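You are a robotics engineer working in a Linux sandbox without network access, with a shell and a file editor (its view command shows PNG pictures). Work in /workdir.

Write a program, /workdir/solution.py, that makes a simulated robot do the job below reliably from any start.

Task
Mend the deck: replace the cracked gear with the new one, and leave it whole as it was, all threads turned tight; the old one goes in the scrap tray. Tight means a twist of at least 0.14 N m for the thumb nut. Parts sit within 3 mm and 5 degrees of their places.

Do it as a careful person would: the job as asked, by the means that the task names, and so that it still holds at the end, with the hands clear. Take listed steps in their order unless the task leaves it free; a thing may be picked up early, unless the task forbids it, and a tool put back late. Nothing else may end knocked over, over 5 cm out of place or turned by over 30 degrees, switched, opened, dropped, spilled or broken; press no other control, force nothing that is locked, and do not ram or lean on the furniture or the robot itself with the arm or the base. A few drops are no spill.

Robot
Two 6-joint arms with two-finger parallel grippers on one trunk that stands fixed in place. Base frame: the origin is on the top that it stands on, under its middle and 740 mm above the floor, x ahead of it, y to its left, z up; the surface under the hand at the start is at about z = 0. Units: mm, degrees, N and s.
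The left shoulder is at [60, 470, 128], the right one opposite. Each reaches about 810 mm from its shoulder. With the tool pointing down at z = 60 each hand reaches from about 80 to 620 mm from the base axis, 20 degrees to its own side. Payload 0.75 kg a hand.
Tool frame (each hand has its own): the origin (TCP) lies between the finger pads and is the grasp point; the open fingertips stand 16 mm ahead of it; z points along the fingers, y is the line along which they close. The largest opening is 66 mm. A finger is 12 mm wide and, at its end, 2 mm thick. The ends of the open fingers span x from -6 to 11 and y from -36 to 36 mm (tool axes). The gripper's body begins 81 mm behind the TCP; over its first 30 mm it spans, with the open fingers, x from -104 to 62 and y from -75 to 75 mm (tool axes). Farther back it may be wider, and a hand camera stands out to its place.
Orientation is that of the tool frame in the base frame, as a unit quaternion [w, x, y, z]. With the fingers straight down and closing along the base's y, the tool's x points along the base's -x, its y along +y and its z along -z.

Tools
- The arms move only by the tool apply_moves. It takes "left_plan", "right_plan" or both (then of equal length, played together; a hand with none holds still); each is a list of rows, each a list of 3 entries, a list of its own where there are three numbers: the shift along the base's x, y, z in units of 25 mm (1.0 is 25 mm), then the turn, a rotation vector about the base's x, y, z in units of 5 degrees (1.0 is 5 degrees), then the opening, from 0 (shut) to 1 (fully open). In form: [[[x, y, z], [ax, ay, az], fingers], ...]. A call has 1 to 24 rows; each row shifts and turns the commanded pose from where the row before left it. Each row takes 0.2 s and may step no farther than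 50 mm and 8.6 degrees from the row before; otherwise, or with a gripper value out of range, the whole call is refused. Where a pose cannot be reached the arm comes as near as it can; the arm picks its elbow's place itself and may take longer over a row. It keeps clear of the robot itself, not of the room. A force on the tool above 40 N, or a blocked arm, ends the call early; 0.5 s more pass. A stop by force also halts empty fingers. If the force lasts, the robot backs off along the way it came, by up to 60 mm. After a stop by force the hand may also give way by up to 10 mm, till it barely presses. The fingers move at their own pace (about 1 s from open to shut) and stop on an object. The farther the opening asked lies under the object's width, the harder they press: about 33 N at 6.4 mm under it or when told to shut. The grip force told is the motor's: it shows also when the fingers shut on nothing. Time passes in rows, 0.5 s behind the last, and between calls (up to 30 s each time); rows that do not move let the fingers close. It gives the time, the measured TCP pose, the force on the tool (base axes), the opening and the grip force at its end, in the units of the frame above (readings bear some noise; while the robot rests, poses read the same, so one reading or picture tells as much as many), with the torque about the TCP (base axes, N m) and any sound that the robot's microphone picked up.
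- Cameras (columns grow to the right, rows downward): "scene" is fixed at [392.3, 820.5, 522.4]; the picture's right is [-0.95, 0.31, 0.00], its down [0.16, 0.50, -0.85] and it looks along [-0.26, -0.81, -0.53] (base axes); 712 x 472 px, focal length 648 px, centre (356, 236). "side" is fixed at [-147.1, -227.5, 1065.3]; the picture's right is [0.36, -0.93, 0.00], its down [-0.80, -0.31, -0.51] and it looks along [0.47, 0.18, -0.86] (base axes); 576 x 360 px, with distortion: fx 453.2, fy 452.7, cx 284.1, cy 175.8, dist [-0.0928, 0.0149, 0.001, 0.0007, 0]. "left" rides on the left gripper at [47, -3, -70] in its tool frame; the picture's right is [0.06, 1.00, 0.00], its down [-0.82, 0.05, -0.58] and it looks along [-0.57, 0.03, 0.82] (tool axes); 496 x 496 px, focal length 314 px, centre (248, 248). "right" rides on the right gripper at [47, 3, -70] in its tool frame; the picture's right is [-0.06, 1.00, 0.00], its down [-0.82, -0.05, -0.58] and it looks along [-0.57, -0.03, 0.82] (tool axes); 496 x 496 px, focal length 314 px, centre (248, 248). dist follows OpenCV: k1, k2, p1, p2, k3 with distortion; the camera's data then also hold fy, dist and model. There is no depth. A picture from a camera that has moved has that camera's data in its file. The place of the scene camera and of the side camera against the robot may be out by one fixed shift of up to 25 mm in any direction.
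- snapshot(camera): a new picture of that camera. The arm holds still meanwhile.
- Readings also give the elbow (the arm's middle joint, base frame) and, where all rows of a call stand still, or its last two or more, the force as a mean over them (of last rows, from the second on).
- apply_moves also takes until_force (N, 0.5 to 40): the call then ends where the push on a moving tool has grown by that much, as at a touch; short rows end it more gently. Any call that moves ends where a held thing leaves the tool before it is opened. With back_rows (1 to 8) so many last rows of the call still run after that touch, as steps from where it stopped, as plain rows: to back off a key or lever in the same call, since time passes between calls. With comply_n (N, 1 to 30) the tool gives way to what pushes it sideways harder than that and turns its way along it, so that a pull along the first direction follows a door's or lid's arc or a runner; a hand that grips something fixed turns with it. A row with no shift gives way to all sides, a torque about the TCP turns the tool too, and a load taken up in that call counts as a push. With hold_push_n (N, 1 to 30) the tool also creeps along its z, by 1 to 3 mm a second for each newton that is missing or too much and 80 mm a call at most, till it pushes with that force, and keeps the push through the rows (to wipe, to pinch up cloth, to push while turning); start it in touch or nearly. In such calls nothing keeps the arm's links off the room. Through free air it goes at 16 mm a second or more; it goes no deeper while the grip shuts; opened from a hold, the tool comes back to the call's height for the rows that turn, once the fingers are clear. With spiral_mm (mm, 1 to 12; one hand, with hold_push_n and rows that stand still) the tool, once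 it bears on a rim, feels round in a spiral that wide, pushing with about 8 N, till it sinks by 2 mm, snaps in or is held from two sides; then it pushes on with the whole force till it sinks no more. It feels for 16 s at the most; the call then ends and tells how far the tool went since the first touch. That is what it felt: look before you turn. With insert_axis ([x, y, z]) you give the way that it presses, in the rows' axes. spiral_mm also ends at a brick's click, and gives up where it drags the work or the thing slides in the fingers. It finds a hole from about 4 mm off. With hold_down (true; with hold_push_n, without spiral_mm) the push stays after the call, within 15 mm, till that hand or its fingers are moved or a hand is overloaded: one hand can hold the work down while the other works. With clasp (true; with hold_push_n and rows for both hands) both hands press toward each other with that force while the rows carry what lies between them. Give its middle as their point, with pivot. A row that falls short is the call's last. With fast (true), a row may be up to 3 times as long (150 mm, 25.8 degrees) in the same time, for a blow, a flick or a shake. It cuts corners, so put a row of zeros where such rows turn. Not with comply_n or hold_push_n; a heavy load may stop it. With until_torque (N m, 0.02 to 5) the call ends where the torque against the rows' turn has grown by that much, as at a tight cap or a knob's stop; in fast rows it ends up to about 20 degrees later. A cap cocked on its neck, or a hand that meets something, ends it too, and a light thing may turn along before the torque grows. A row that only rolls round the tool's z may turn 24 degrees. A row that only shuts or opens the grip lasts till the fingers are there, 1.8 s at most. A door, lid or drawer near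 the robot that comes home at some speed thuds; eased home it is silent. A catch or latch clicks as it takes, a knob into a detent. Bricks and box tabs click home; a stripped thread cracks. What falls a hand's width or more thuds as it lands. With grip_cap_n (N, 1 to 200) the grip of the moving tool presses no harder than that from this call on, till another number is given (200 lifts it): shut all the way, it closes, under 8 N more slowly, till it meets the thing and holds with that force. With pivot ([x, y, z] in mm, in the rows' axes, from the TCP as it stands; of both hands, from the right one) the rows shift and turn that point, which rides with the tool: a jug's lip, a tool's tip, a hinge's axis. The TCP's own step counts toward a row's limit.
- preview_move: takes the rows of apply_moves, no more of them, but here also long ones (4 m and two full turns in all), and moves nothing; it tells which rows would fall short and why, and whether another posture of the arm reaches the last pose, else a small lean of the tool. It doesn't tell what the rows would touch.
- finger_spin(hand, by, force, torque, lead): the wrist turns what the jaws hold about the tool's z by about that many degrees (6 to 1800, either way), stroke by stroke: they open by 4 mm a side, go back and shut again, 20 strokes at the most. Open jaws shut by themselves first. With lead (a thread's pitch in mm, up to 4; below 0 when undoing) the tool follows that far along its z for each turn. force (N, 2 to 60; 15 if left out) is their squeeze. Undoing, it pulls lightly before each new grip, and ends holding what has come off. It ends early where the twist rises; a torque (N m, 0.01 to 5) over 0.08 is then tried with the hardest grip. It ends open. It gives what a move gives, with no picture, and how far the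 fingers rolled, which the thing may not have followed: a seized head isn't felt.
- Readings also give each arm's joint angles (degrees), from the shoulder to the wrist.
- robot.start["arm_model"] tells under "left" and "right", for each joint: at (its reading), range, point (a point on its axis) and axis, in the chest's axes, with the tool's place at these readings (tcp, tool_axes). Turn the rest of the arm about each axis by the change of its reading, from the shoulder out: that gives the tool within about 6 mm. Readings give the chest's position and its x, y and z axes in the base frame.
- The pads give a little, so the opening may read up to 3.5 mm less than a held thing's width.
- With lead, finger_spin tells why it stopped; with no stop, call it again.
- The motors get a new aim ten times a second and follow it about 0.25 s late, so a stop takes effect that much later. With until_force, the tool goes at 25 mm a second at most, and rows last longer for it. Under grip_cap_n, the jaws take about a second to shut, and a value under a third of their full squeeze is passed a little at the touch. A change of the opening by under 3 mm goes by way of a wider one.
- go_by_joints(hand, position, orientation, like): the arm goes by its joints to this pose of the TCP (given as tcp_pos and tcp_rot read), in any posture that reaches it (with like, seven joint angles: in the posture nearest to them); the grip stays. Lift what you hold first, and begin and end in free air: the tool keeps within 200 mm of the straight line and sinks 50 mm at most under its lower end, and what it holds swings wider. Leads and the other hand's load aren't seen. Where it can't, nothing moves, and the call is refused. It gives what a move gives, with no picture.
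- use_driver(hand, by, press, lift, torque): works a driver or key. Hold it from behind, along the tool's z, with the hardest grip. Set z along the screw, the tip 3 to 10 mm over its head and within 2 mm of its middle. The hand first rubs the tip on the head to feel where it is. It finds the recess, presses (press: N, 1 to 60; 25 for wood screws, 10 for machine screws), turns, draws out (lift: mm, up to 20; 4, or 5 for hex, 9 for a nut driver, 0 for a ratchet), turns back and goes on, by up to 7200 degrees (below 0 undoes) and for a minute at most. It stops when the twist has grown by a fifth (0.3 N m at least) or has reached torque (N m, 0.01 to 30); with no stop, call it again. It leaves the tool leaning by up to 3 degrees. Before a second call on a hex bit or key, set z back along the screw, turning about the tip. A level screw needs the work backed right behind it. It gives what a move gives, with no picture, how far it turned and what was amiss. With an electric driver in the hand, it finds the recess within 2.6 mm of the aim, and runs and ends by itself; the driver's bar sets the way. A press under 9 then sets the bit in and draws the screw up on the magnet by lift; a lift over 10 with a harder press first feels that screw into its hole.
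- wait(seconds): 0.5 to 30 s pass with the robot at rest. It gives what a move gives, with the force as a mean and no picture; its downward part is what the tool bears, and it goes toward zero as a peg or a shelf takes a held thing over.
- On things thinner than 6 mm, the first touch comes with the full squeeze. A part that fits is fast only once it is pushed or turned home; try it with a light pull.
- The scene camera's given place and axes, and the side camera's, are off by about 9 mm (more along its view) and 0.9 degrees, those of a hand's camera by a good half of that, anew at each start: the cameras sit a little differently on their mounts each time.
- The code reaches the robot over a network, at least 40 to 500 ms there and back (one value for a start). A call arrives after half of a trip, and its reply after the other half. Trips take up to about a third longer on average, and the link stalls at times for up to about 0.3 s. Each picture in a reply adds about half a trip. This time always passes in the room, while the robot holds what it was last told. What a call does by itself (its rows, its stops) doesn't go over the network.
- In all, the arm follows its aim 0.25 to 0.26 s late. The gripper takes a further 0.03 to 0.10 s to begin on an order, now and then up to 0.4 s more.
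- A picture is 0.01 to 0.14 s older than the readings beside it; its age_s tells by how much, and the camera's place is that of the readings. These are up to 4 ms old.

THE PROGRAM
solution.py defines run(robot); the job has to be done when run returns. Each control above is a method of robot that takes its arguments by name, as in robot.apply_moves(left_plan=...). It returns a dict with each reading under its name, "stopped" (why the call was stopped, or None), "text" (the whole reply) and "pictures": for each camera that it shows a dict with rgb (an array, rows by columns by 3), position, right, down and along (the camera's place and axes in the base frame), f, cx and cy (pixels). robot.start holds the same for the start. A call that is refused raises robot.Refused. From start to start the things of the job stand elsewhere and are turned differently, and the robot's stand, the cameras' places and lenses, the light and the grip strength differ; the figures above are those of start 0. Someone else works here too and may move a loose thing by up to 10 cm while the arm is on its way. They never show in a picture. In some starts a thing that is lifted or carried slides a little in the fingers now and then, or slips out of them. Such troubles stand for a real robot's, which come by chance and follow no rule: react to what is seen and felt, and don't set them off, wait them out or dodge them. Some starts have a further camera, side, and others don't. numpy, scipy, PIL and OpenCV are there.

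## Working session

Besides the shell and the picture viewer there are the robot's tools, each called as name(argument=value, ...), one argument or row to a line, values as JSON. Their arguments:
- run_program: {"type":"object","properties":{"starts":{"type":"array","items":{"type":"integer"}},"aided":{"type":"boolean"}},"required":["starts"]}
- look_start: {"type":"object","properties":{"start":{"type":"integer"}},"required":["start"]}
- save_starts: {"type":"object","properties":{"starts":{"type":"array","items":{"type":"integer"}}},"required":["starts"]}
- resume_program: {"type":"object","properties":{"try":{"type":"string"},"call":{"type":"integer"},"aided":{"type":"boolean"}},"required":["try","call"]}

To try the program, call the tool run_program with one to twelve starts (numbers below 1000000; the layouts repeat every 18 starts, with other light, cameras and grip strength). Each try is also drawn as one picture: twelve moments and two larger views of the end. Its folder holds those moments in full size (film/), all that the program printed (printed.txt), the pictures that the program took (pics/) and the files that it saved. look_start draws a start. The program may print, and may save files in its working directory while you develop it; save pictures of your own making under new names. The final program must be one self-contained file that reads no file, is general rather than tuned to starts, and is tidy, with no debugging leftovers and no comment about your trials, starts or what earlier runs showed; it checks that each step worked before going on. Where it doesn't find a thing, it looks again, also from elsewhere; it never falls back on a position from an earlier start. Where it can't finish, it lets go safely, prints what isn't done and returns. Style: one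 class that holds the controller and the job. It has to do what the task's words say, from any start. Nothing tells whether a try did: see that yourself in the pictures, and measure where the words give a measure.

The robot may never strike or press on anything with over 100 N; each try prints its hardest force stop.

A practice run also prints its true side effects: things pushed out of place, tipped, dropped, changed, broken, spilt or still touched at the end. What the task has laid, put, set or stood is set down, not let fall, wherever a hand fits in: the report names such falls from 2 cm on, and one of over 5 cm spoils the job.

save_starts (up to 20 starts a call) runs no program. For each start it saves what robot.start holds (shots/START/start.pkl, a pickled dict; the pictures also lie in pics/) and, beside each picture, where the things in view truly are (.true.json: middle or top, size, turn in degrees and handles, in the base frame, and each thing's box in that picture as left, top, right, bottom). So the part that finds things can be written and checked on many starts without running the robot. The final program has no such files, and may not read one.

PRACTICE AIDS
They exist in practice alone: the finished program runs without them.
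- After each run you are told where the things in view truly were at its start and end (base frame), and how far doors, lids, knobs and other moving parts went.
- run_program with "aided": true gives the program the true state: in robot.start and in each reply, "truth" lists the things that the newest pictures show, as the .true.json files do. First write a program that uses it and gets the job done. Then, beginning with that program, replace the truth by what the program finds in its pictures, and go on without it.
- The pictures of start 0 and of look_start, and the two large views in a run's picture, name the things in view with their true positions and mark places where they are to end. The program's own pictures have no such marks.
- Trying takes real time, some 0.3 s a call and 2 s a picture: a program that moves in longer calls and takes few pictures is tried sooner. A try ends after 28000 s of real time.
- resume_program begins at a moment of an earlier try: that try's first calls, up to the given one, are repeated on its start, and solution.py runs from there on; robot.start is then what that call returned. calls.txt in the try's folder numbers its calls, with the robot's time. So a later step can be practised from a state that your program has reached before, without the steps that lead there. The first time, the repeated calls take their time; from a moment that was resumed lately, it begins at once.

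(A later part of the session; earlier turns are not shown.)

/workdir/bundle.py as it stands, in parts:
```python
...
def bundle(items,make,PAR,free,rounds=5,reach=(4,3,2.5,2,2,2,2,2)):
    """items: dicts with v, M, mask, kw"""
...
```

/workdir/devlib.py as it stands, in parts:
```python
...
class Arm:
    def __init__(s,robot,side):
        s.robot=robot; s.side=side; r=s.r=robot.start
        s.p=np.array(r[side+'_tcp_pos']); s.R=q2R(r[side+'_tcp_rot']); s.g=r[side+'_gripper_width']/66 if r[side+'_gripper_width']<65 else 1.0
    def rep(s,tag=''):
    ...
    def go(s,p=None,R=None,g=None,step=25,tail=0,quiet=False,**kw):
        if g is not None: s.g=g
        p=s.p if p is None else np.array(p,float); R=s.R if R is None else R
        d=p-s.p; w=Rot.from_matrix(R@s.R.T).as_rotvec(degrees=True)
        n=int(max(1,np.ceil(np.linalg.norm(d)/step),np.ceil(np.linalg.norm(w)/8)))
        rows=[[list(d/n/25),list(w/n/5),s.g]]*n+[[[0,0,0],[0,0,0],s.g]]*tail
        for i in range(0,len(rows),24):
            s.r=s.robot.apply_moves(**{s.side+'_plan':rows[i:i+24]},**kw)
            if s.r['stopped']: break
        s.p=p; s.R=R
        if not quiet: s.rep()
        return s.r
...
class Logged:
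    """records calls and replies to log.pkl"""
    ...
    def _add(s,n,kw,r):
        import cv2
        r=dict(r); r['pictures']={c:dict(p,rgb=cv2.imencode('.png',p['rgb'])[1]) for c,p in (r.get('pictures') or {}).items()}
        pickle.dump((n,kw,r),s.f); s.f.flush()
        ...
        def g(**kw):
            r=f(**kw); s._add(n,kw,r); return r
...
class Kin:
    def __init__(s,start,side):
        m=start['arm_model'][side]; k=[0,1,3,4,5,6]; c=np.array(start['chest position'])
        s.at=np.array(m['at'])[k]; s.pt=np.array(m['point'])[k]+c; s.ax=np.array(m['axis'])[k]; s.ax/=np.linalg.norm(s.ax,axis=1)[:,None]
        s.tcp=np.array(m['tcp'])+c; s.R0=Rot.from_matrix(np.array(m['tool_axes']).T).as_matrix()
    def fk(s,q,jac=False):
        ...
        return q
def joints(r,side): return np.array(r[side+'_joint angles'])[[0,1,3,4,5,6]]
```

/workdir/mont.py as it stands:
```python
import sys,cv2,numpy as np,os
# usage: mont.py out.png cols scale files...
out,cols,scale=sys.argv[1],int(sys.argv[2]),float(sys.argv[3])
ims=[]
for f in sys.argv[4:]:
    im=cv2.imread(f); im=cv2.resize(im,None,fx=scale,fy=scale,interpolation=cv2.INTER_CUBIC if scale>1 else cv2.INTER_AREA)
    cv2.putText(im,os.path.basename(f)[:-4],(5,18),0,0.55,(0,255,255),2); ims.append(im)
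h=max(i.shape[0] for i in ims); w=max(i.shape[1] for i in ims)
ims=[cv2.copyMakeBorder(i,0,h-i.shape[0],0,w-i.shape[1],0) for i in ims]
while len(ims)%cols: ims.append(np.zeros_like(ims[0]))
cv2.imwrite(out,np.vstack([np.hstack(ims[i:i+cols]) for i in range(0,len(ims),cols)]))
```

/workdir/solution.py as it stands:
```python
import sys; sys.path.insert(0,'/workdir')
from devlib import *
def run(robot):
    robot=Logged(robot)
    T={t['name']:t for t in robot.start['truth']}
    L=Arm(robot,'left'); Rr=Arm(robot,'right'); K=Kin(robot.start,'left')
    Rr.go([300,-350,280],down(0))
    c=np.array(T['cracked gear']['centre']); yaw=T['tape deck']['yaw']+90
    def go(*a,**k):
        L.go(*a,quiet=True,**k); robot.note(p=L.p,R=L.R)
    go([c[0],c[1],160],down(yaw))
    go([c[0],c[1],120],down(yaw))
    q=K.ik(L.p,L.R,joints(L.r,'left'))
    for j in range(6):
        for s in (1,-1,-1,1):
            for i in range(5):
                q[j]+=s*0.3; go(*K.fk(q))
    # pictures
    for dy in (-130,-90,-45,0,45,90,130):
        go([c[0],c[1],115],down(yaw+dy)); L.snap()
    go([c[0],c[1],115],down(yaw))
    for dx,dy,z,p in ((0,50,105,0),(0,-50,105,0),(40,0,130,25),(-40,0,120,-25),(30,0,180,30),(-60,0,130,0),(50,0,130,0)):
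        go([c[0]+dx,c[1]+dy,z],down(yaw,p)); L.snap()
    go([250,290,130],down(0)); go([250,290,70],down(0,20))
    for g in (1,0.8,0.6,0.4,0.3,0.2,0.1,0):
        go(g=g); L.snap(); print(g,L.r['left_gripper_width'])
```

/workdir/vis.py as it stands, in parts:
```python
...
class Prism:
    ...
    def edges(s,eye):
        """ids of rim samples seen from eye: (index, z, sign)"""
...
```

```bash
cd /workdir
cat > p1_geom.py <<'E'
"""Mend the tape deck: swap its cracked idler gear for the new one.

One arm does the job, guided by its own camera. The camera's place on the hand is measured
from the fingers' outline and the joints' offsets from pictures of the deck. Parts are located
by fitting edge models to the pictures. Units are mm and degrees; poses are 4 x 4 matrices.
"""
from types import SimpleNamespace

import cv2
import numpy as np
from scipy.optimize import least_squares
from scipy.spatial.transform import Rotation

inv, norm = np.linalg.inv, np.linalg.norm


# ---------------------------------------------------------------- geometry

def pose(R=None, p=(0, 0, 0)):
    T = np.eye(4)
    T[:3, 3] = p
    if R is not None:
        T[:3, :3] = R
    return T


def shift(x=0.0, y=0.0, z=0.0):
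    return pose(None, (x, y, z))


def rot(v):
    return cv2.Rodrigues(np.radians(np.asarray(v, float)))[0]


def rotvec(T):
    return Rotation.from_matrix(T[:3, :3]).as_rotvec(degrees=True)


def nudge(v):
    """The pose given by a rotation vector and a shift."""
    return pose(rot(v[:3]), v[3:])


def apply(T, points):
    return np.asarray(points, float) @ T[:3, :3].T + T[:3, 3]


def gap(T, goal):
    """The shift and the turn that lead from one pose to another, in the base's axes."""
    return np.r_[goal[:3, 3] - T[:3, 3], rotvec(goal[:3, :3] @ T[:3, :3].T)]


def wrap(angle):
    return (angle + 180) % 360 - 180


def heading(v):
    return np.degrees(np.arctan2(v[1], v[0]))


def unit(angle):
    return np.array([np.cos(np.radians(angle)), np.sin(np.radians(angle)), 0.0])


def standing(p, yaw=0.0):
    return pose(rot([0, 0, yaw]), p)


FLIP = pose(np.diag([-1.0, 1.0, -1.0]))


def hand_pose(p, yaw, lean=(0, 0, 0)):
    """Fingers down with the camera looking toward yaw, then leant by a rotation vector."""
    return pose(rot(lean) @ rot([0, 0, yaw]), p) @ FLIP


def yaw_and_lean(T):
    axis = np.cross([0, 0, -1], T[:3, 2])
    lean = axis * np.degrees(np.arctan2(norm(axis), -T[2, 2])) / max(norm(axis), 1e-9)
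    return heading(-rot(-lean) @ T[:3, 0]), lean


def forward(chain, q):
    """The tool's pose at these joint angles, and its Jacobian."""
    T, axes, points = np.eye(4), [], []
    for axis, point, angle in zip(chain.axes, chain.points, q - chain.at):
        axes.append(T[:3, :3] @ axis)
        points.append(apply(T, point))
        R = rot(axis * angle)
        T = T @ pose(R, point - R @ point)
    T = T @ chain.tool
    return T, np.vstack([np.radians(np.cross(axes, T[:3, 3] - points)).T, np.transpose(axes)])


def inverse(chain, goal, q):
    """The joint angles near q that bring the tool to the goal."""
    for _ in range(25):
        T, J = forward(chain, q)
        miss = gap(T, goal)
        if np.abs(miss).max() < 0.003:
            break
        step = np.linalg.solve(J.T @ J + 1e-4 * np.eye(6), J.T @ miss)
        q = q + step * min(1, 20 / np.abs(step).max())
    return q


E
cat > p2_models.py <<'E'
# ---------------------------------------------------------------- shapes of the things

# A tone weighs red, green and blue so that a shape is higher in it than what lies around it.
LIGHT = np.array([1.0, 1.0, 1.0]) / 3
DARK = -LIGHT
WARM = np.array([0.8, 0.2, -1.0])
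BORE = (DARK - WARM) / 2


def ring(x, y, radius, count):
    a = np.arange(count) * 2 * np.pi / count
    return np.c_[x + radius * np.cos(a), y + radius * np.sin(a)], np.cos(np.pi / count)


def slab(x0, x1, y0, y1, radius, counts):
    """A rectangle with round corners, its sides cut into so many pieces."""
    centres = np.array([(x1, y1), (x0, y1), (x0, y0), (x1, y0)]) + radius * np.array([(-1, -1), (1, -1), (1, 1), (-1, 1)])
    outline = []
    for k in range(4):
        a = np.radians(90 * k + np.linspace(0, 90, 4 if radius > 1 else 2))
        arc = radius * np.c_[np.cos(a), np.sin(a)]
        side = np.linspace(centres[k], centres[(k + 1) % 4], counts[k % 2] + 1)[1:-1]
        outline += [centres[k] + arc, side + arc[-1]]
    return np.vstack(outline), 1.0


def prism(shape, z0, z1, far=None, near=None, foot=None, solid=True, weight=1.0):
    """An upright convex prism, with the tones of its top rim's far and near part and of its foot."""
    outline, inset = shape
    side = np.roll(outline, -1, 0) - outline
    length = norm(side, axis=1)
    along = side / length[:, None]
    normal = np.c_[along[:, 1], -along[:, 0]]
    centre = outline.mean(0)
    middle = centre + (outline + side / 2 - centre) / inset
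    return SimpleNamespace(middle=middle, along=along, normal=normal, length=length, z0=z0, z1=z1,
                           offset=(middle * normal).sum(1), tones=(far, near, foot), solid=solid, weight=weight)


def hole(x, y, radius, z, tone=DARK):
    return prism(ring(x, y, radius, 12), z - 1, z, tone, tone, solid=False)


def moved(parts, x, z):
    """The same prisms shifted along x and z."""
    return [SimpleNamespace(**{**vars(p), "middle": p.middle + [x, 0], "offset": p.offset + x * p.normal[:, 0],
                               "z0": p.z0 + z, "z1": p.z1 + z}) for p in parts]


# The deck's frame: origin on the bench under the gear's shaft, x along the bridge, y toward the reels.
STUD_X = 52.0
PLATE_Z, GEAR_Z, BRIDGE_Z, NUT_Z = 28.9, 33.0, 50.0, 59.0
DECK = [
    prism(slab(-81.1, 81.1, -43.9, 72.15, 4, (36, 26)), 27, PLATE_Z, LIGHT, LIGHT),     # plate
    prism(slab(-85.2, 85.2, -48.0, 76.2, 6, (24, 18)), 2, 24.1, DARK),                  # case
    prism(slab(-75.9, -48.35, 22.4, 59.85, 0.05, (7, 9)), PLATE_Z, 30.6, WARM, WARM),   # circuit board
    prism(slab(51.5, 73.7, 34.4, 49.8, 0.05, (6, 4)), PLATE_Z, 40.45, DARK),            # counter
    prism(ring(30, 62.05, 6.2, 12), 31, 38.9, DARK),                                    # pinch roller
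    prism(ring(18, -21, 5.75, 16), 31, 37.1, WARM),                                     # motor pulley
    *(prism(ring(x, 30.1, 15.95, 16), 33, 37.5, DARK, None, DARK, weight=0.2) for x in (-21.25, 21.25)),
    *(prism(ring(x, y, 3.5, 8), PLATE_Z, 39) for x, y in ((-55, 52), (-69, 29), (-69, 52))),
    *(prism(ring(x, 0, 5, 8), PLATE_Z, BRIDGE_Z) for x in (-STUD_X, STUD_X)),           # pillars
]
NUT = [prism(ring(0, 0, 9.66, 24), 4, 12, WARM), hole(0, 0, 2.5, 12, BORE)]
BRIDGE = [prism(slab(-61, 61, -9, 9, 8, (20, 1)), 0, 8.3), hole(0, 0, 2.2, 8.3)]
OLD_GEAR = [prism(ring(0, 0, 19.5, 24), 0, 5), prism(ring(0, 0, 6.5, 16), 5, 16)]

# Straight edges of a finger's outline in the tool's frame, y from its inner face: ends, samples.
FINGER_EDGES = [((15.56, 17.63, -20), (8.28, 2, 15.82), 14),
                ((8.28, 0, 15.82), (-1.54, 0, 15.82), 6),
                ((-1.54, 0, 15.82), (-20, 5.18, -35), 20)]


E
cat > p3_vision.py <<'E'
# ---------------------------------------------------------------- fitting shapes to pictures

def camera_pose(picture):
    axes = np.array([picture["right"], picture["down"], picture["along"]]).T
    return pose(Rotation.from_matrix(axes).as_matrix(), picture["position"])


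def make_view(picture):
    rgb = picture["rgb"]
    return SimpleNamespace(image=cv2.GaussianBlur(rgb.astype(np.float32), (0, 0), 0.7), f=picture["f"],
                           centre=np.array([picture["cx"], picture["cy"]]) - 0.5,
                           hidden=np.zeros(rgb.shape[:2], bool))


def project(view, points):
    """Pixels of points that are given in the camera's frame."""
    return points[..., :2] / np.maximum(points[..., 2:], 1) * view.f + view.centre


def sample(image, pixels):
    pixels = pixels.astype(np.float32)
    return cv2.remap(image, pixels[..., 0], pixels[..., 1], cv2.INTER_LINEAR, borderMode=cv2.BORDER_REPLICATE)


def in_sight(view, pixels):
    size = np.array(view.hidden.shape[::-1])
    at = np.clip(pixels.round().astype(int), 0, size - 1)
    return ((pixels > 3) & (pixels < size - 4)).all(-1) & ~view.hidden[at[..., 1], at[..., 0]]


def hidden_by(part, eye, points):
    """Which points lie behind this prism as seen from the eye."""
    planes = np.vstack([np.c_[part.normal, 0 * part.offset], [[0, 0, 1], [0, 0, -1]]])
    room = np.r_[part.offset + 1.0, part.z1, -part.z0] - planes @ eye
    run = (points - eye) @ planes.T
    t = room / np.where(run == 0, 1e-9, run)
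    return np.where(run < 0, t, 0).max(1) < np.minimum(np.where(run >= 0, t, 1).min(1), 0.998)


def prism_edges(parts, eye):
    """The edge samples that the eye sees; rows of point, tangent, tone, length, weight and part."""
    rows = []
    for k, part in enumerate(parts):
        faces = part.normal @ eye[:2] > part.offset
        for tone, chosen, z, way in zip(part.tones, (~faces, faces, faces), (part.z1, part.z1, part.z0), (1, 1, 1)):
            if tone is not None:
                one = np.ones(chosen.sum())
                rows.append(np.c_[part.middle[chosen], z * one, part.along[chosen], 0 * one,
                                  np.outer(one, tone), part.length[chosen], part.weight * one, k * one])
    rows = np.vstack(rows)
    for k, part in enumerate(parts):
        if part.solid:
            rows = rows[(rows[:, 11] == k) | ~hidden_by(part, eye, rows[:, :3])]
    return rows


def finger_edges(opening):
    rows = []
    for side in (1, -1):
        for a, b, count in FINGER_EDGES:
            a, b = ((np.array(end) + [0, opening / 2, 0]) * [1, side, 1] for end in (a, b))
            length = norm(b - a)
            for point in np.linspace(a, b, count + 2)[1:-1]:
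                rows.append(np.r_[point, side * (b - a) / length, DARK, 1.0, 1.0, 0])
    return np.array(rows)


def find_edges(view, M, rows, reach):
    """Seek each sample's edge across its course, up to reach pixels away."""
    pixels = project(view, apply(M, rows[:, :3]))
    seen = in_sight(view, pixels)
    rows, pixels = rows[seen], pixels[seen]
    if not len(rows):
        return rows, pixels, pixels, np.zeros(0)
    along = project(view, apply(M, rows[:, :3] + 0.1 * rows[:, 3:6])) - pixels
    scale = np.maximum(norm(along, axis=1), 1e-6)
    along /= scale[:, None]
    across = np.c_[-along[:, 1], along[:, 0]]
    steps = np.arange(-reach - 1, reach + 1.01, 0.5)
    line = pixels[:, None] + steps[:, None] * across[:, None]
    spread = (np.clip(4 * scale * rows[:, 9], 0.5, 5)[:, None] * along)[:, None]
    colours = sum(sample(view.image, line + k * spread) for k in (-1, -0.5, 0, 0.5, 1)) / 5
    level = (colours * rows[:, None, 6:9]).sum(2)
    slope = level[:, :-2] - level[:, 2:]
    before, here, after, steps = slope[:, :-2], slope[:, 1:-1], slope[:, 2:], steps[2:-2]
    peak = (here >= before) & (here > after) & (here > 2)
    score = peak * np.sqrt(np.abs(here)) * np.exp(-(steps / reach) ** 2)
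    best = np.arange(len(rows)), score.argmax(1)
    bend = np.minimum(before[best] - 2 * here[best] + after[best], -1e-6)
    offset = steps[best[1]] + np.clip(0.25 * (before[best] - after[best]) / bend, -0.5, 0.5)
    weight = rows[:, 10] * peak[best] * np.clip(here[best] / 10, 0, 1)
    return rows, pixels + offset[:, None] * across, across, weight


def fit(view, M, edges, reaches, spread):
    """Fit a pose in the camera's frame to the picture, starting from M.

    edges gives the samples for an eye; spread is how far the pose may turn and shift in its own axes.
    """
    start, prior = M, np.diag(1 / np.square(spread, dtype=float))
    for reach in reaches:
        rows, found, across, weight = find_edges(view, M, edges(inv(M)[:3, 3]), reach)
        if len(rows) < 8:
            return SimpleNamespace(M=start, quality=0.0, count=0, error=np.asarray(spread, float))
        tolerance = max(0.4, reach / 4)
        for _ in range(4):
            seen = apply(M, rows[:, :3])
            miss = ((project(view, seen) - found) * across).sum(1)
            pull = np.c_[across, -(across * seen[:, :2]).sum(1) / seen[:, 2]] * view.f / seen[:, 2:] @ M[:3, :3]
            J = np.c_[np.radians(np.cross(rows[:, :3], pull)), pull]
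            trust = weight / (1 + (miss / tolerance) ** 2) ** 2 / tolerance ** 2
            away = inv(start) @ M
            stiffness = J.T @ (J * trust[:, None]) + prior
            M = M @ nudge(-np.linalg.solve(stiffness, J.T @ (trust * miss) + prior @ np.r_[rotvec(away), away[:3, 3]]))
    good = (np.abs(miss) < 1) * weight
    return SimpleNamespace(M=M, quality=good.sum() / rows[:, 10].sum(), count=good.sum(),
                           error=np.sqrt(np.diag(inv(stiffness))))


def fit_parts(view, M, parts, reaches, spread):
    return fit(view, M, lambda eye: prism_edges(parts, eye), reaches, spread)


def finger_shadow(view, mount, opening):
    """The pixels that the fingers cover."""
    mask = np.zeros(view.hidden.shape, np.uint8)
    outline = np.array([(15.6, 80, -20), (15.6, 17.6, -20), (8.3, 2, 15.8), (8.3, 0, 15.8), (-1.5, 0, 15.8),
                        (-26, 6.8, -52), (-26, 80, -52)]) + [0, opening / 2, 0]
    for side in (1, -1):
        corners = project(view, apply(inv(mount), outline * [1, side, 1]))
        cv2.fillPoly(mask, [corners.round().astype(np.int32)], 1)
    return cv2.dilate(mask, np.ones((7, 7), np.uint8)) > 0


def chroma(image):
    return np.log((image[..., ::2] + 4) / (image[..., 1:2] + 4))


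def from_above(view, camera, xs, ys, z):
    """The picture laid on a level plane (rows along x, columns along y), and where it shows that plane."""
    points = apply(inv(camera), np.dstack([*np.meshgrid(xs, ys, indexing="ij"), np.full((len(xs), len(ys)), z)]))
    pixels = project(view, points)
    return sample(view.image, pixels), in_sight(view, pixels) & (points[..., 2] > 20)


E
cat > p4_arm.py <<'E'
# ---------------------------------------------------------------- the job

JOINTS = [0, 1, 3, 4, 5, 6]
DEAD_BAND = np.array([0.13, 0.72, 0.40, 0.20, 0.20, 0.22])    # a joint's command leads it by this much
WRIST_REACH, TOOL_LENGTH, TIP = 603.0, 200.0, 15.8
FULL_OPENING = 66.0
TRAVEL_Z = 112.0


class DeckRepair:
    """The arm's controller and the steps of the repair."""

    def __init__(self, robot):
        self.robot = robot
        self.reading = robot.start
        self.mat = None

    # ------------------------------------------------------------ the arm

    def use(self, side):
        """Make this arm the one that all further moves and pictures refer to."""
        start = self.robot.start
        model, chest = start["arm_model"][side], np.round(start["chest position"])
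        axes = np.array(model["axis"])[JOINTS]
        tool = pose(Rotation.from_matrix(np.transpose(model["tool_axes"])).as_matrix(), model["tcp"] + chest)
        self.chain = SimpleNamespace(axes=axes / norm(axes, axis=1)[:, None], at=np.array(model["at"])[JOINTS],
                                     points=np.array(model["point"])[JOINTS] + chest, tool=tool)
        self.side, self.shoulder = side, self.chain.points[1]
        self.given_mount = inv(tool) @ camera_pose(start["pictures"][side])
        self.mount = self.given_mount
        self.offsets, self.slack = np.zeros(6), np.zeros(6)
        self.opening = FULL_OPENING
        self.q = self.read_joints()

    def read(self, name):
        return np.array(self.reading[f"{self.side}_{name}"], float)

    def read_joints(self):
        """The joint angles, refined by the finer reading of the tool's pose."""
        q = self.read("joint angles")[JOINTS]
        T, J = forward(self.chain, q)
        told = pose(Rotation.from_quat(np.roll(self.read("tcp_rot"), -1)).as_matrix(), self.read("tcp_pos"))
        weights = 1 / np.repeat([0.1, 0.06], 3) ** 2
        return q + np.linalg.solve(J.T @ (J * weights[:, None]) + np.eye(6) / 0.04 ** 2, J.T @ (weights * gap(T, told)))

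    @property
    def tool(self):
        """Where the tool truly is."""
        return forward(self.chain, self.q + self.offsets)[0]

    def bearing(self, p):
        return heading(np.asarray(p)[:2] - self.shoulder[:2])

    def within_reach(self, T):
        """The pose, leant away from the shoulder by as little as brings the wrist within reach."""
        axis = -unit(self.bearing(T[:3, 3]) + 90)
        for angle in np.arange(0, 60, 0.2):
            leant = pose(rot(axis * angle) @ T[:3, :3], T[:3, 3])
            if norm(apply(leant, [0, 0, -TOOL_LENGTH]) - self.shoulder) <= WRIST_REACH:
                break
        return leant

    def path(self, start, goal, pace):
        """Poses on the way to the goal, round the shoulder, so that the wrist never passes its stop."""
        ends = []
        for T in (start, goal):
            yaw, lean = yaw_and_lean(T)
            bearing = self.bearing(T[:3, 3])
            ends.append(np.r_[bearing, norm(T[:2, 3] - self.shoulder[:2]), T[2, 3], wrap(yaw - bearing), lean])
        way = ends[1] - ends[0]
        length = norm([np.radians(way[0]) * max(ends[0][1], ends[1][1]), way[1], way[2]])
        count = int(max(1, np.ceil(length / pace), np.ceil((abs(way[0] + way[3]) + norm(way[4:])) / 7.5)))
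        return [self.within_reach(hand_pose(np.r_[self.shoulder[:2], v[2]] + v[1] * unit(v[0]), v[0] + v[3], v[4:]))
                for v in np.linspace(ends[0], ends[1], count + 1)[1:]]

    def call(self, control, **arguments):
        self.reading = getattr(self.robot, control)(**arguments)
        self.q = self.read_joints()
        return self.reading

    def follow(self, poses, free=True, **options):
        """Send the tool along these poses, leading each joint by its dead band. False if it was stopped."""
        q, slack = self.q, self.slack
        commands = [q + slack]
        for T in poses:
            ahead = inverse(self.chain, T, q + self.offsets) - self.offsets
            slack = np.where(np.abs(ahead - q) > 0.03, np.sign(ahead - q) * DEAD_BAND, slack)
            q = ahead
            commands.append(q + slack)
        aims = [forward(self.chain, command)[0] for command in commands]
        rows = []
        for a, b in zip(aims, aims[1:]):
            step = gap(a, b)
            count = int(np.ceil(max(norm(step[:3]) / 49, norm(step[3:]) / 8.5, 1e-6)))
            rows += [[(step[:3] / 25 / count).tolist(), (step[3:] / 5 / count).tolist(), self.opening / FULL_OPENING]] * count
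        for k in range(0, len(rows), 24):
            if self.call("apply_moves", **{self.side + "_plan": rows[k:k + 24]}, **options)["stopped"]:
                self.slack = np.zeros(6)
                return False
        self.slack = commands[-1] - self.q
        if free:
            self.slack = np.clip(self.slack, -DEAD_BAND, DEAD_BAND)
        return True

    def move(self, goal, pace=30.0):
        return self.follow(self.path(self.tool, goal, pace))

    def settle(self, goal, across=0.3, height=0.7, tries=8):
        """Close in on a pose in free air until the readings agree with it."""
        goal = self.within_reach(goal)
        for _ in range(tries):
            miss = gap(self.tool, goal)
            if norm(miss[:2]) < across and abs(miss[2]) < height and norm(miss[3:]) < 0.6:
                return True
            self.move(goal, 12.0)
        return False

    def set_fingers(self, opening, **options):
        self.opening = opening
        before = self.q + self.slack
        row = [[0, 0, 0], [0, 0, 0], opening / FULL_OPENING]
        self.call("apply_moves", **{self.side + "_plan": [row]}, **options)
        self.slack = before - self.q

    # ------------------------------------------------------------ seeing

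    def look(self):
        """A picture of the hand's camera, with the joint angles and the camera's true pose."""
        picture = self.robot.snapshot(camera=self.side)["pictures"][self.side]
        view = make_view(picture)
        before = self.q + self.slack
        self.q = view.q = inverse(self.chain, camera_pose(picture) @ inv(self.given_mount), self.q)
        self.slack = before - self.q
        view.opening = float(self.read("gripper_width"))
        self.place_view(view)
        return view

    def place_view(self, view):
        view.camera = forward(self.chain, view.q + self.offsets)[0] @ self.mount
        view.hidden = finger_shadow(view, self.mount, view.opening)

    def measure_mount(self, view):
        """Fit the fingers' outline; gives the camera's pose on the hand and the fit's quality."""
        bare = SimpleNamespace(**{**vars(view), "hidden": np.zeros_like(view.hidden)})
        rows = finger_edges(view.opening)
        rows[:, :3], rows[:, 3:6] = apply(inv(self.given_mount), rows[:, :3]), rows[:, 3:6] @ self.given_mount[:3, :3]
        best = max((fit(bare, shift(z=z), lambda eye: rows, (36, 24, 12, 6, 3, 2), (0.4, 0.4, 0.4, 4, 4, 8))
                    for z in (0, -10, 10)), key=lambda found: found.quality)
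        return self.given_mount @ inv(best.M), best.quality

    def is_mat(self, image):
        return (norm(chroma(image) - self.mat, axis=-1) < 0.11) & (image[..., 1] > 30)

    def learn_mat(self, view):
        tints = chroma(view.image)[~view.hidden & (view.image[..., 1] > 50)]
        self.mat = np.median(tints[(tints[:, 0] < -0.12) & (tints[:, 1] < 0)], axis=0)
E
cat > p5_job.py <<'E'

    def deck_parts(self):
        return DECK + moved(OLD_GEAR, 0, GEAR_Z) + moved(BRIDGE, 0, BRIDGE_Z) + moved(NUT, -STUD_X, NUT_Z) + moved(NUT, STUD_X, NUT_Z)

    def seek_deck(self, view):
        """Search a whole picture for the deck; the best fit, or None."""
        xs, ys = (view.camera[k, 3] + np.arange(-450, 451, 3.0) for k in (0, 1))
        image, seen = from_above(view, view.camera, xs, ys, PLATE_Z)
        mat = self.is_mat(image) & seen
        if mat.sum() < 500:
            return None
        dark = seen & (image.max(2) < 0.65 * np.median(image[mat][:, 1]))
        matness, darkness = (seen * (2 * m.astype(np.float32) - 1) for m in (mat, dark))
        grid = np.dstack(np.meshgrid(*[np.arange(-135, 136, 3.0)] * 2, indexing="ij"))
        guesses = []
        for yaw in range(0, 360, 8):
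            x, y = grid @ unit(yaw)[:2], grid @ unit(yaw + 90)[:2]
            out = np.maximum(np.abs(x) - 85, np.abs(y - 14) - 62)
            zones = (out > 8) & (out < 24), out < -3, np.hypot(np.abs(x) - 21, y - 30) < 15, (out < -8) & (y < -22)
            around, inside, reels, bare = ((zone / zone.sum()).astype(np.float32) for zone in zones)
            score = cv2.filter2D(matness, -1, around - inside) + cv2.filter2D(darkness, -1, (reels - bare) / 2)
            i, j = np.unravel_index(score.argmax(), score.shape)
            guesses.append((score[i, j], standing([xs[i], ys[j], 0], yaw)))
        best = None
        for _, guess in sorted(guesses, key=lambda g: -g[0])[:5]:
            found = fit_parts(view, inv(view.camera) @ guess, self.deck_parts(), (16, 12, 8, 6, 4, 3, 2, 2), (4, 4, 8, 15, 15, 15))
            if best is None or found.quality > best.quality:
                best = found
        return best if best.quality > 0.6 and best.count > 100 else None

    def track_deck(self, view, wide=False):
        guess = inv(view.camera) @ self.deck
        best = None
        for reaches, spread in (((4, 3, 2, 2), (0.5, 0.5, 0.5, 2, 2, 2)), ((12, 8, 5, 3, 2, 2), (1, 1, 2, 6, 6, 4)), ((30, 20, 12, 8, 5, 3, 2, 2), (2, 2, 4, 12, 12, 8))):
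            found = fit_parts(view, guess, self.deck_parts(), reaches, spread)
            if best is None or found.quality > best.quality:
                best = found
            if best.quality > 0.8:
                break
        return best

    def calibrate(self, sightings, mount):
        """Find the joints' offsets and the camera's tilt that best explain these fits of the deck."""
        first = sightings[0][0].camera @ sightings[0][1].M
        middle = shift(z=45)
        spread = np.r_[0.01, 1.5, 1.5, 2.5, 2.5, 2.5, 0.3, 0.3, 0.3, 0.2, 0.2, 0.3]
        about_tips = inv(mount) @ shift(z=10)

        def unpack(v):
            return v[:6], mount @ about_tips @ nudge(v[6:12]) @ inv(about_tips), standing([*(first[:2, 3] + v[12:14]), 0], heading(first[:3, 0]) + v[14])

        def misses(v):
            offsets, camera, deck = unpack(v)
            rows = [gap(deck @ middle, forward(self.chain, view.q + offsets)[0] @ camera @ found.M @ middle)
                    / np.hypot(np.roll(found.error, 3) * 2, np.repeat([0.3, 0.15], 3)) for view, found in sightings]
            return np.r_[np.ravel(rows), v[:12] / spread]

        solved = least_squares(misses, np.zeros(15), loss="soft_l1", max_nfev=15)
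        self.offsets, self.mount, self.deck = unpack(solved.x)
        return solved
E
cat > build.sh <<'E'
#!/bin/bash
# build.sh [exp.py] : src.py = program; solution.py = program (+ experiment)
cd /workdir; cat p1_geom.py p2_models.py p3_vision.py p4_arm.py p5_job.py > src.py
if [ -n "$1" ]; then cat src.py $1 > solution.py; else cp src.py solution.py; fi
python3 -m py_compile solution.py
E
chmod +x build.sh
cat > exp1.py <<'E'

import sys,time,pickle; sys.path.insert(0,'/workdir')
from devlib import Logged
def setup(robot):
    j=DeckRepair(robot)
    j.use('right'); j.move(hand_pose([270,-440,300],0))
    j.use('left')
    for b in (-50,-85,-20):
        j.move(hand_pose(np.r_[j.shoulder[:2],290]+280*unit(b),b)); v=j.look()
        t=time.time(); mount,q=j.measure_mount(v); print('mount',q,gap(j.given_mount,mount),time.time()-t)
        if q>.7: j.mount=mount; j.place_view(v)
        j.learn_mat(v); t=time.time(); f=j.seek_deck(v); print('mat',j.mat,'deck',f and (f.quality,f.count,f.error),time.time()-t)
        if f: break
    S=[(v,f)]; mount=j.mount; j.calibrate(S,mount); print(j.offsets,j.deck[:3,3])
    c=j.deck[:3,3]; b=j.bearing(c)
    for z,dy,lean in ((170,0,0),(130,50,0),(130,-50,0),(130,0,-15),(130,0,15),(120,0,0)):
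        j.move(hand_pose(c+[0,0,z]-25*unit(b+dy),b+dy,unit(b+dy+90)*lean)); v=j.look(); t=time.time(); f=j.track_deck(v); t1=time.time()-t
        e=gap(j.deck,v.camera@f.M); S.append((v,f)); s=j.calibrate(S,mount); print('q %.2f n %d'%(f.quality,f.count),'pred err',e,'off',j.offsets,j.deck[:2,3],'%.2f %.2f'%(t1,time.time()-t))
    print('mount change',gap(mount,j.mount),'rms',np.sqrt(np.mean(s.fun**2)))
    return j
def run(robot):
    robot=Logged(robot); j=setup(robot)
    rng=np.random.default_rng(0); c=j.deck[:3,3]; b=j.bearing(c)
    for k in range(8):
        goal=hand_pose(c+[0,0,105]+rng.normal(size=3)*[6,6,2],b); out=[]
        for i in range(6):
            j.move(goal,12); m=gap(j.tool,goal); out.append('%.1f/%.1f'%(norm(m[:2]),m[2]))
        print('settle',out)
    n=apply(j.deck,[-STUD_X,0,0]); yaw=heading(j.deck[:3,0])+90
    j.move(hand_pose(n+[0,0,112],yaw)); j.set_fingers(34)
    for z in (100,80):
        j.settle(hand_pose(n+[0,0,z],yaw)); v=j.look(); f=j.track_deck(v); print(f.quality,f.count,gap(j.deck,v.camera@f.M)); j.deck=v.camera@f.M
        n=apply(j.deck,[-STUD_X,0,65])-[0,0,65]
    print(j.settle(hand_pose(n+[0,0,77],yaw))); j.look()
    j.set_fingers(0); print(j.reading['left_gripper_width'],j.reading['left_grasp_force'],gap(hand_pose(n+[0,0,77],yaw),j.tool)); j.look()
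    pickle.dump({k:v for k,v in vars(j).items() if k!='robot'},open('state.pkl','wb'))
    for k in range(5):
        r=j.call('finger_spin',hand='left',by=-360,lead=-0.8,force=30)
        print([l for l in r['text'].split('\n') if not l.startswith(('right','chest','left_elbow'))],gap(hand_pose(n+[0,0,77],yaw),j.tool)); j.look()
        if r['left_grasp_force']>5: break
E
./build.sh exp1.py
```

```text
(no output)
```

run_program(
  starts=[4],
  aided=true,
)

```text
start 4: the program ran to its end; ended at 306 s after 104 calls; force stops 0; side effects: none; picture: runs/006_start4/film.png
truly, at the start (base frame, mm): tape deck middle [262.0, 115.0, 34.0], turned -84.0 degrees; reel hub middle [276.0, 138.0, 41.0], turned -84.0 degrees; reel hub middle [281.0, 96.0, 41.0], turned -84.0 degrees; gear middle [380.0, -28.0, 8.0], turned -33.0 degrees; gear bridge middle [249.0, 113.0, 55.0], turned -84.0 degrees; thumb nut middle [243.0, 165.0, 65.0], turned -84.0 degrees; thumb nut middle [254.0, 62.0, 65.0], turned -84.0 degrees; cracked gear middle [249.0, 113.0, 41.0], turned -84.0 degrees; scrap tray top [251.0, -90.0, 4.0], turned -57.0 degrees; scrap tray middle [251.0, -90.0, 10.0], turned -57.0 degrees; leaflet middle [544.0, 139.0, 133.0], turned -91.0 degrees; top frame middle [296.0, -315.0, 13.0], turned -92.0 degrees
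truly, at the end (base frame, mm): tape deck middle [262.0, 117.0, 34.0], turned -84.0 degrees; reel hub middle [275.0, 139.0, 41.0], turned -84.0 degrees; reel hub middle [280.0, 97.0, 41.0], turned -84.0 degrees; gear middle [380.0, -28.0, 8.0], turned -33.0 degrees; gear bridge middle [248.0, 115.0, 55.0], turned -84.0 degrees; thumb nut middle [242.0, 167.0, 69.0], turned -84.0 degrees; thumb nut middle [254.0, 63.0, 65.0], turned -83.0 degrees; cracked gear middle [248.0, 115.0, 41.0], turned -83.0 degrees; scrap tray top [251.0, -90.0, 4.0], turned -57.0 degrees; scrap tray middle [251.0, -90.0, 10.0], turned -57.0 degrees; leaflet middle [544.0, 139.0, 133.0], turned -91.0 degrees; switch board middle [296.0, -435.0, 6.0], turned -87.0 degrees; keypad case middle [296.0, -560.0, 13.0], turned -90.0 degrees; top frame middle [296.0, -315.0, 13.0], turned -92.0 degrees; leaflet middle [565.0, -455.0, 133.0], turned -90.0 degrees
'1.7/1.9', '0.9/-0.1', '1.7/-0.5', '0.8/-1.5', '0.5/-0.7', '1.3/1.8']
settle ['2.5/-0.4', '0.8/0.3', '1.8/0.6', '0.5/0.3', '1.0/0.1', '0.4/-0.1']
settle ['2.8/0.5', '0.9/-0.1', '1.7/-0.2', '1.2/-1.1', '0.6/0.4', '0.4/0.2']
0.8909136775071573 156.62262450575827 [-4.76  1.   -0.87 -1.09 -3.29 -0.32]
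0.871019874669014 142.6730554707845 [-1.69  0.02  0.55 -0.13  0.05 -0.29]
False
18.7 33.1 [-1.14  0.42 -1.14  0.32  0.04  0.17]
['time: 161.2', 'left_tcp_pos: [240.8, 156.3, 77.1]', 'left_tcp_rot: [-0.02, -0.059, 0.998, 0.006]', 'left_wrist_force: [0.2, -0.5, 0.6]', 'left_mean force: [-0.07, -0.19, 0.04]', 'left_wrist_torque: [0.01, 0.0, 0.01]', 'left_gripper_width: 29.8', 'left_grasp_force: 0.1', 'left_joint angles: [59.0, 8.3, 0.0, 109.4, 2.0, 64.0, 64.8]', 'fingers rolled: -360.0', 'strokes: 4'] [-0.22  0.31 -0.54  1.77  0.4  -1.5 ]
['time: 202.5', 'left_tcp_pos: [239.2, 156.0, 78.5]', 'left_tcp_rot: [-0.018, -0.047, 0.999, 0.008]', 'left_wrist_force: [1.0, -2.0, 0.1]', 'left_mean force: [0.54, -0.89, 0.15]', 'left_wrist_torque: [0.05, -0.03, -0.03]', 'left_gripper_width: 50.0', 'left_grasp_force: 0.0', 'left_joint angles: [59.5, 8.2, 0.0, 109.3, 1.6, 64.3, 64.2]', 'fingers rolled: -360.0', 'strokes: 4'] [-1.85 -0.17  0.88  2.05  0.12 -2.79]
['time: 236.6', 'left_tcp_pos: [239.6, 156.0, 78.9]', 'left_tcp_rot: [-0.019, -0.038, 0.999, 0.008]', 'left_wrist_force: [0.0, -0.5, -0.2]', 'left_mean force: [0.02, -0.3, 0.22]', 'left_wrist_torque: [0.03, -0.01, 0.03]', 'left_gripper_width: 31.0', 'left_grasp_force: 0.0', 'left_joint angles: [59.5, 8.2, 0.0, 109.2, 1.6, 64.5, 63.1]', 'fingers rolled: -360.0', 'strokes: 4'] [-1.51 -0.13  1.31  2.1   0.18 -3.82]
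['time: 270.6', 'left_tcp_pos: [239.8, 156.1, 79.6]', 'left_tcp_rot: [-0.017, -0.023, 1.0, 0.012]', 'left_wrist_force: [0.9, -0.9, 0.3]', 'left_mean force: [0.58, -1.11, 0.1]', 'left_wrist_torque: [0.06, -0.01, 0.04]', 'left_gripper_width: 30.0', 'left_grasp_force: 0.0', 'left_joint angles: [59.6, 8.3, 0.0, 108.9, 1.2, 64.9, 61.7]', 'fingers rolled: -360.0', 'strokes: 4'] [-1.23 -0.05  2.02  2.51  0.03 -5.54]
['time: 305.0', 'left_tcp_pos: [238.9, 155.9, 78.2]', 'left_tcp_rot: [-0.014, -0.01, 1.0, 0.014]', 'left_wrist_force: [0.1, -0.6, 0.4]', 'left_mean force: [0.57, -1.04, 0.22]', 'left_wrist_torque: [0.06, 0.05, -0.01]', 'left_gripper_width: 30.9', 'left_grasp_force: 0.1', 'left_joint angles: [60.0, 8.4, 0.0, 109.0, 0.8, 64.8, 60.7]', 'fingers rolled: -360.0', 'strokes: 4'] [-2.17 -0.35  0.72  2.8  -0.21 -7.07]
```

```bash
cd /workdir; cut -c1-200 runs/006_start4/printed.txt | head -24; P=runs/006_start4/pics; ls $P/*_left.png | wc -l; python3 mont.py pics/a.png 4 0.8 $(ls $P/*_left.png | tail -n 8)
```

```text
mount 0.9817538340886433 [ 5.39 -1.15 -7.62 -0.26 -0.01 -0.02] 0.047209978103637695
mat [-0.24 -0.15] deck (np.float64(0.9682883976012704), np.float64(245.94525299072268), array([0.16, 0.14, 0.07, 0.23, 0.12, 0.33])) 0.7716343402862549
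[-0.    1.26 -0.77  2.39  2.56  5.08] [256.28 102.95   0.  ]
q 0.96 n 287 pred err [-17.61  -3.86  -2.91  -0.97  -0.07   0.29] off [-0.    1.38 -1.46 -1.12  0.45 -5.89] [253.42  99.24] 0.19 0.41
q 0.94 n 192 pred err [-1.33 -9.46 -0.33 -3.32 -0.97 -0.3 ] off [-0.    1.47 -1.59 -1.01  1.05 -0.39] [268.94  98.48] 0.17 0.52
q 0.97 n 263 pred err [-10.39   0.81  -2.    -0.35  -3.29  -0.27] off [-0.    3.59 -4.63  1.56  4.77 -4.68] [242.08  95.46] 0.17 0.47
q 0.93 n 213 pred err [ 3.44 -2.4   2.66  0.1  -1.54  0.36] off [-0.    2.7  -3.4   1.86  3.99 -3.22] [240.42  96.09] 0.09 0.75
q 0.93 n 271 pred err [-1.47  0.31 -1.92 -0.3   0.14 -0.11] off [-0.    0.51 -0.29  1.69  3.57 -1.81] [233.37 108.4 ] 0.03 0.49
q 0.95 n 253 pred err [ 0.36  0.1  -0.24 -0.06 -0.24 -0.01] off [-0.01  1.8  -1.98 -2.63  0.2   0.55] [269.41  98.3 ] 0.03 0.51
mount change [-3.16  1.44 -1.76  0.33  1.79 -0.22] rms 12.300298853856107
settle ['3.9/1.7', '1.9/0.3', '2.9/-0.2', '1.7/-1.6', '1.7/1.2', '2.2/2.0']
settle ['0.9/0.7', '2.2/-0.0', '1.9/-0.4', '0.7/-0.3', '0.5/-0.2', '1.0/0.4']
settle ['0.8/-0.1', '0.4/-0.3', '0.8/-0.2', '1.1/0.6', '0.9/0.5', '1.2/-0.1']
settle ['1.8/-1.4', '2.2/-2.3', '1.6/-0.9', '0.7/1.2', '1.2/0.0', '2.3/-2.0']
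settle ['1.8/-0.2', '0.9/0.0', '0.8/0.5', '1.5/0.6', '0.2/-0.3', '0.7/-0.4']
settle ['1.7/1.9', '0.9/-0.1', '1.7/-0.5', '0.8/-1.5', '0.5/-0.7', '1.3/1.8']
settle ['2.5/-0.4', '0.8/0.3', '1.8/0.6', '0.5/0.3', '1.0/0.1', '0.4/-0.1']
settle ['2.8/0.5', '0.9/-0.1', '1.7/-0.2', '1.2/-1.1', '0.6/0.4', '0.4/0.2']
0.8909136775071573 156.62262450575827 [-4.76  1.   -0.87 -1.09 -3.29 -0.32]
0.871019874669014 142.6730554707845 [-1.69  0.02  0.55 -0.13  0.05 -0.29]
False
18.7 33.1 [-1.14  0.42 -1.14  0.32  0.04  0.17]
['time: 161.2', 'left_tcp_pos: [240.8, 156.3, 77.1]', 'left_tcp_rot: [-0.02, -0.059, 0.998, 0.006]', 'left_wrist_force: [0.2, -0.5, 0.6]', 'left_mean force: [-0.07, -0.19, 0.04]', 'left_wrist_torque: 
['time: 202.5', 'left_tcp_pos: [239.2, 156.0, 78.5]', 'left_tcp_rot: [-0.018, -0.047, 0.999, 0.008]', 'left_wrist_force: [1.0, -2.0, 0.1]', 'left_mean force: [0.54, -0.89, 0.15]', 'left_wrist_torque: 
17
```

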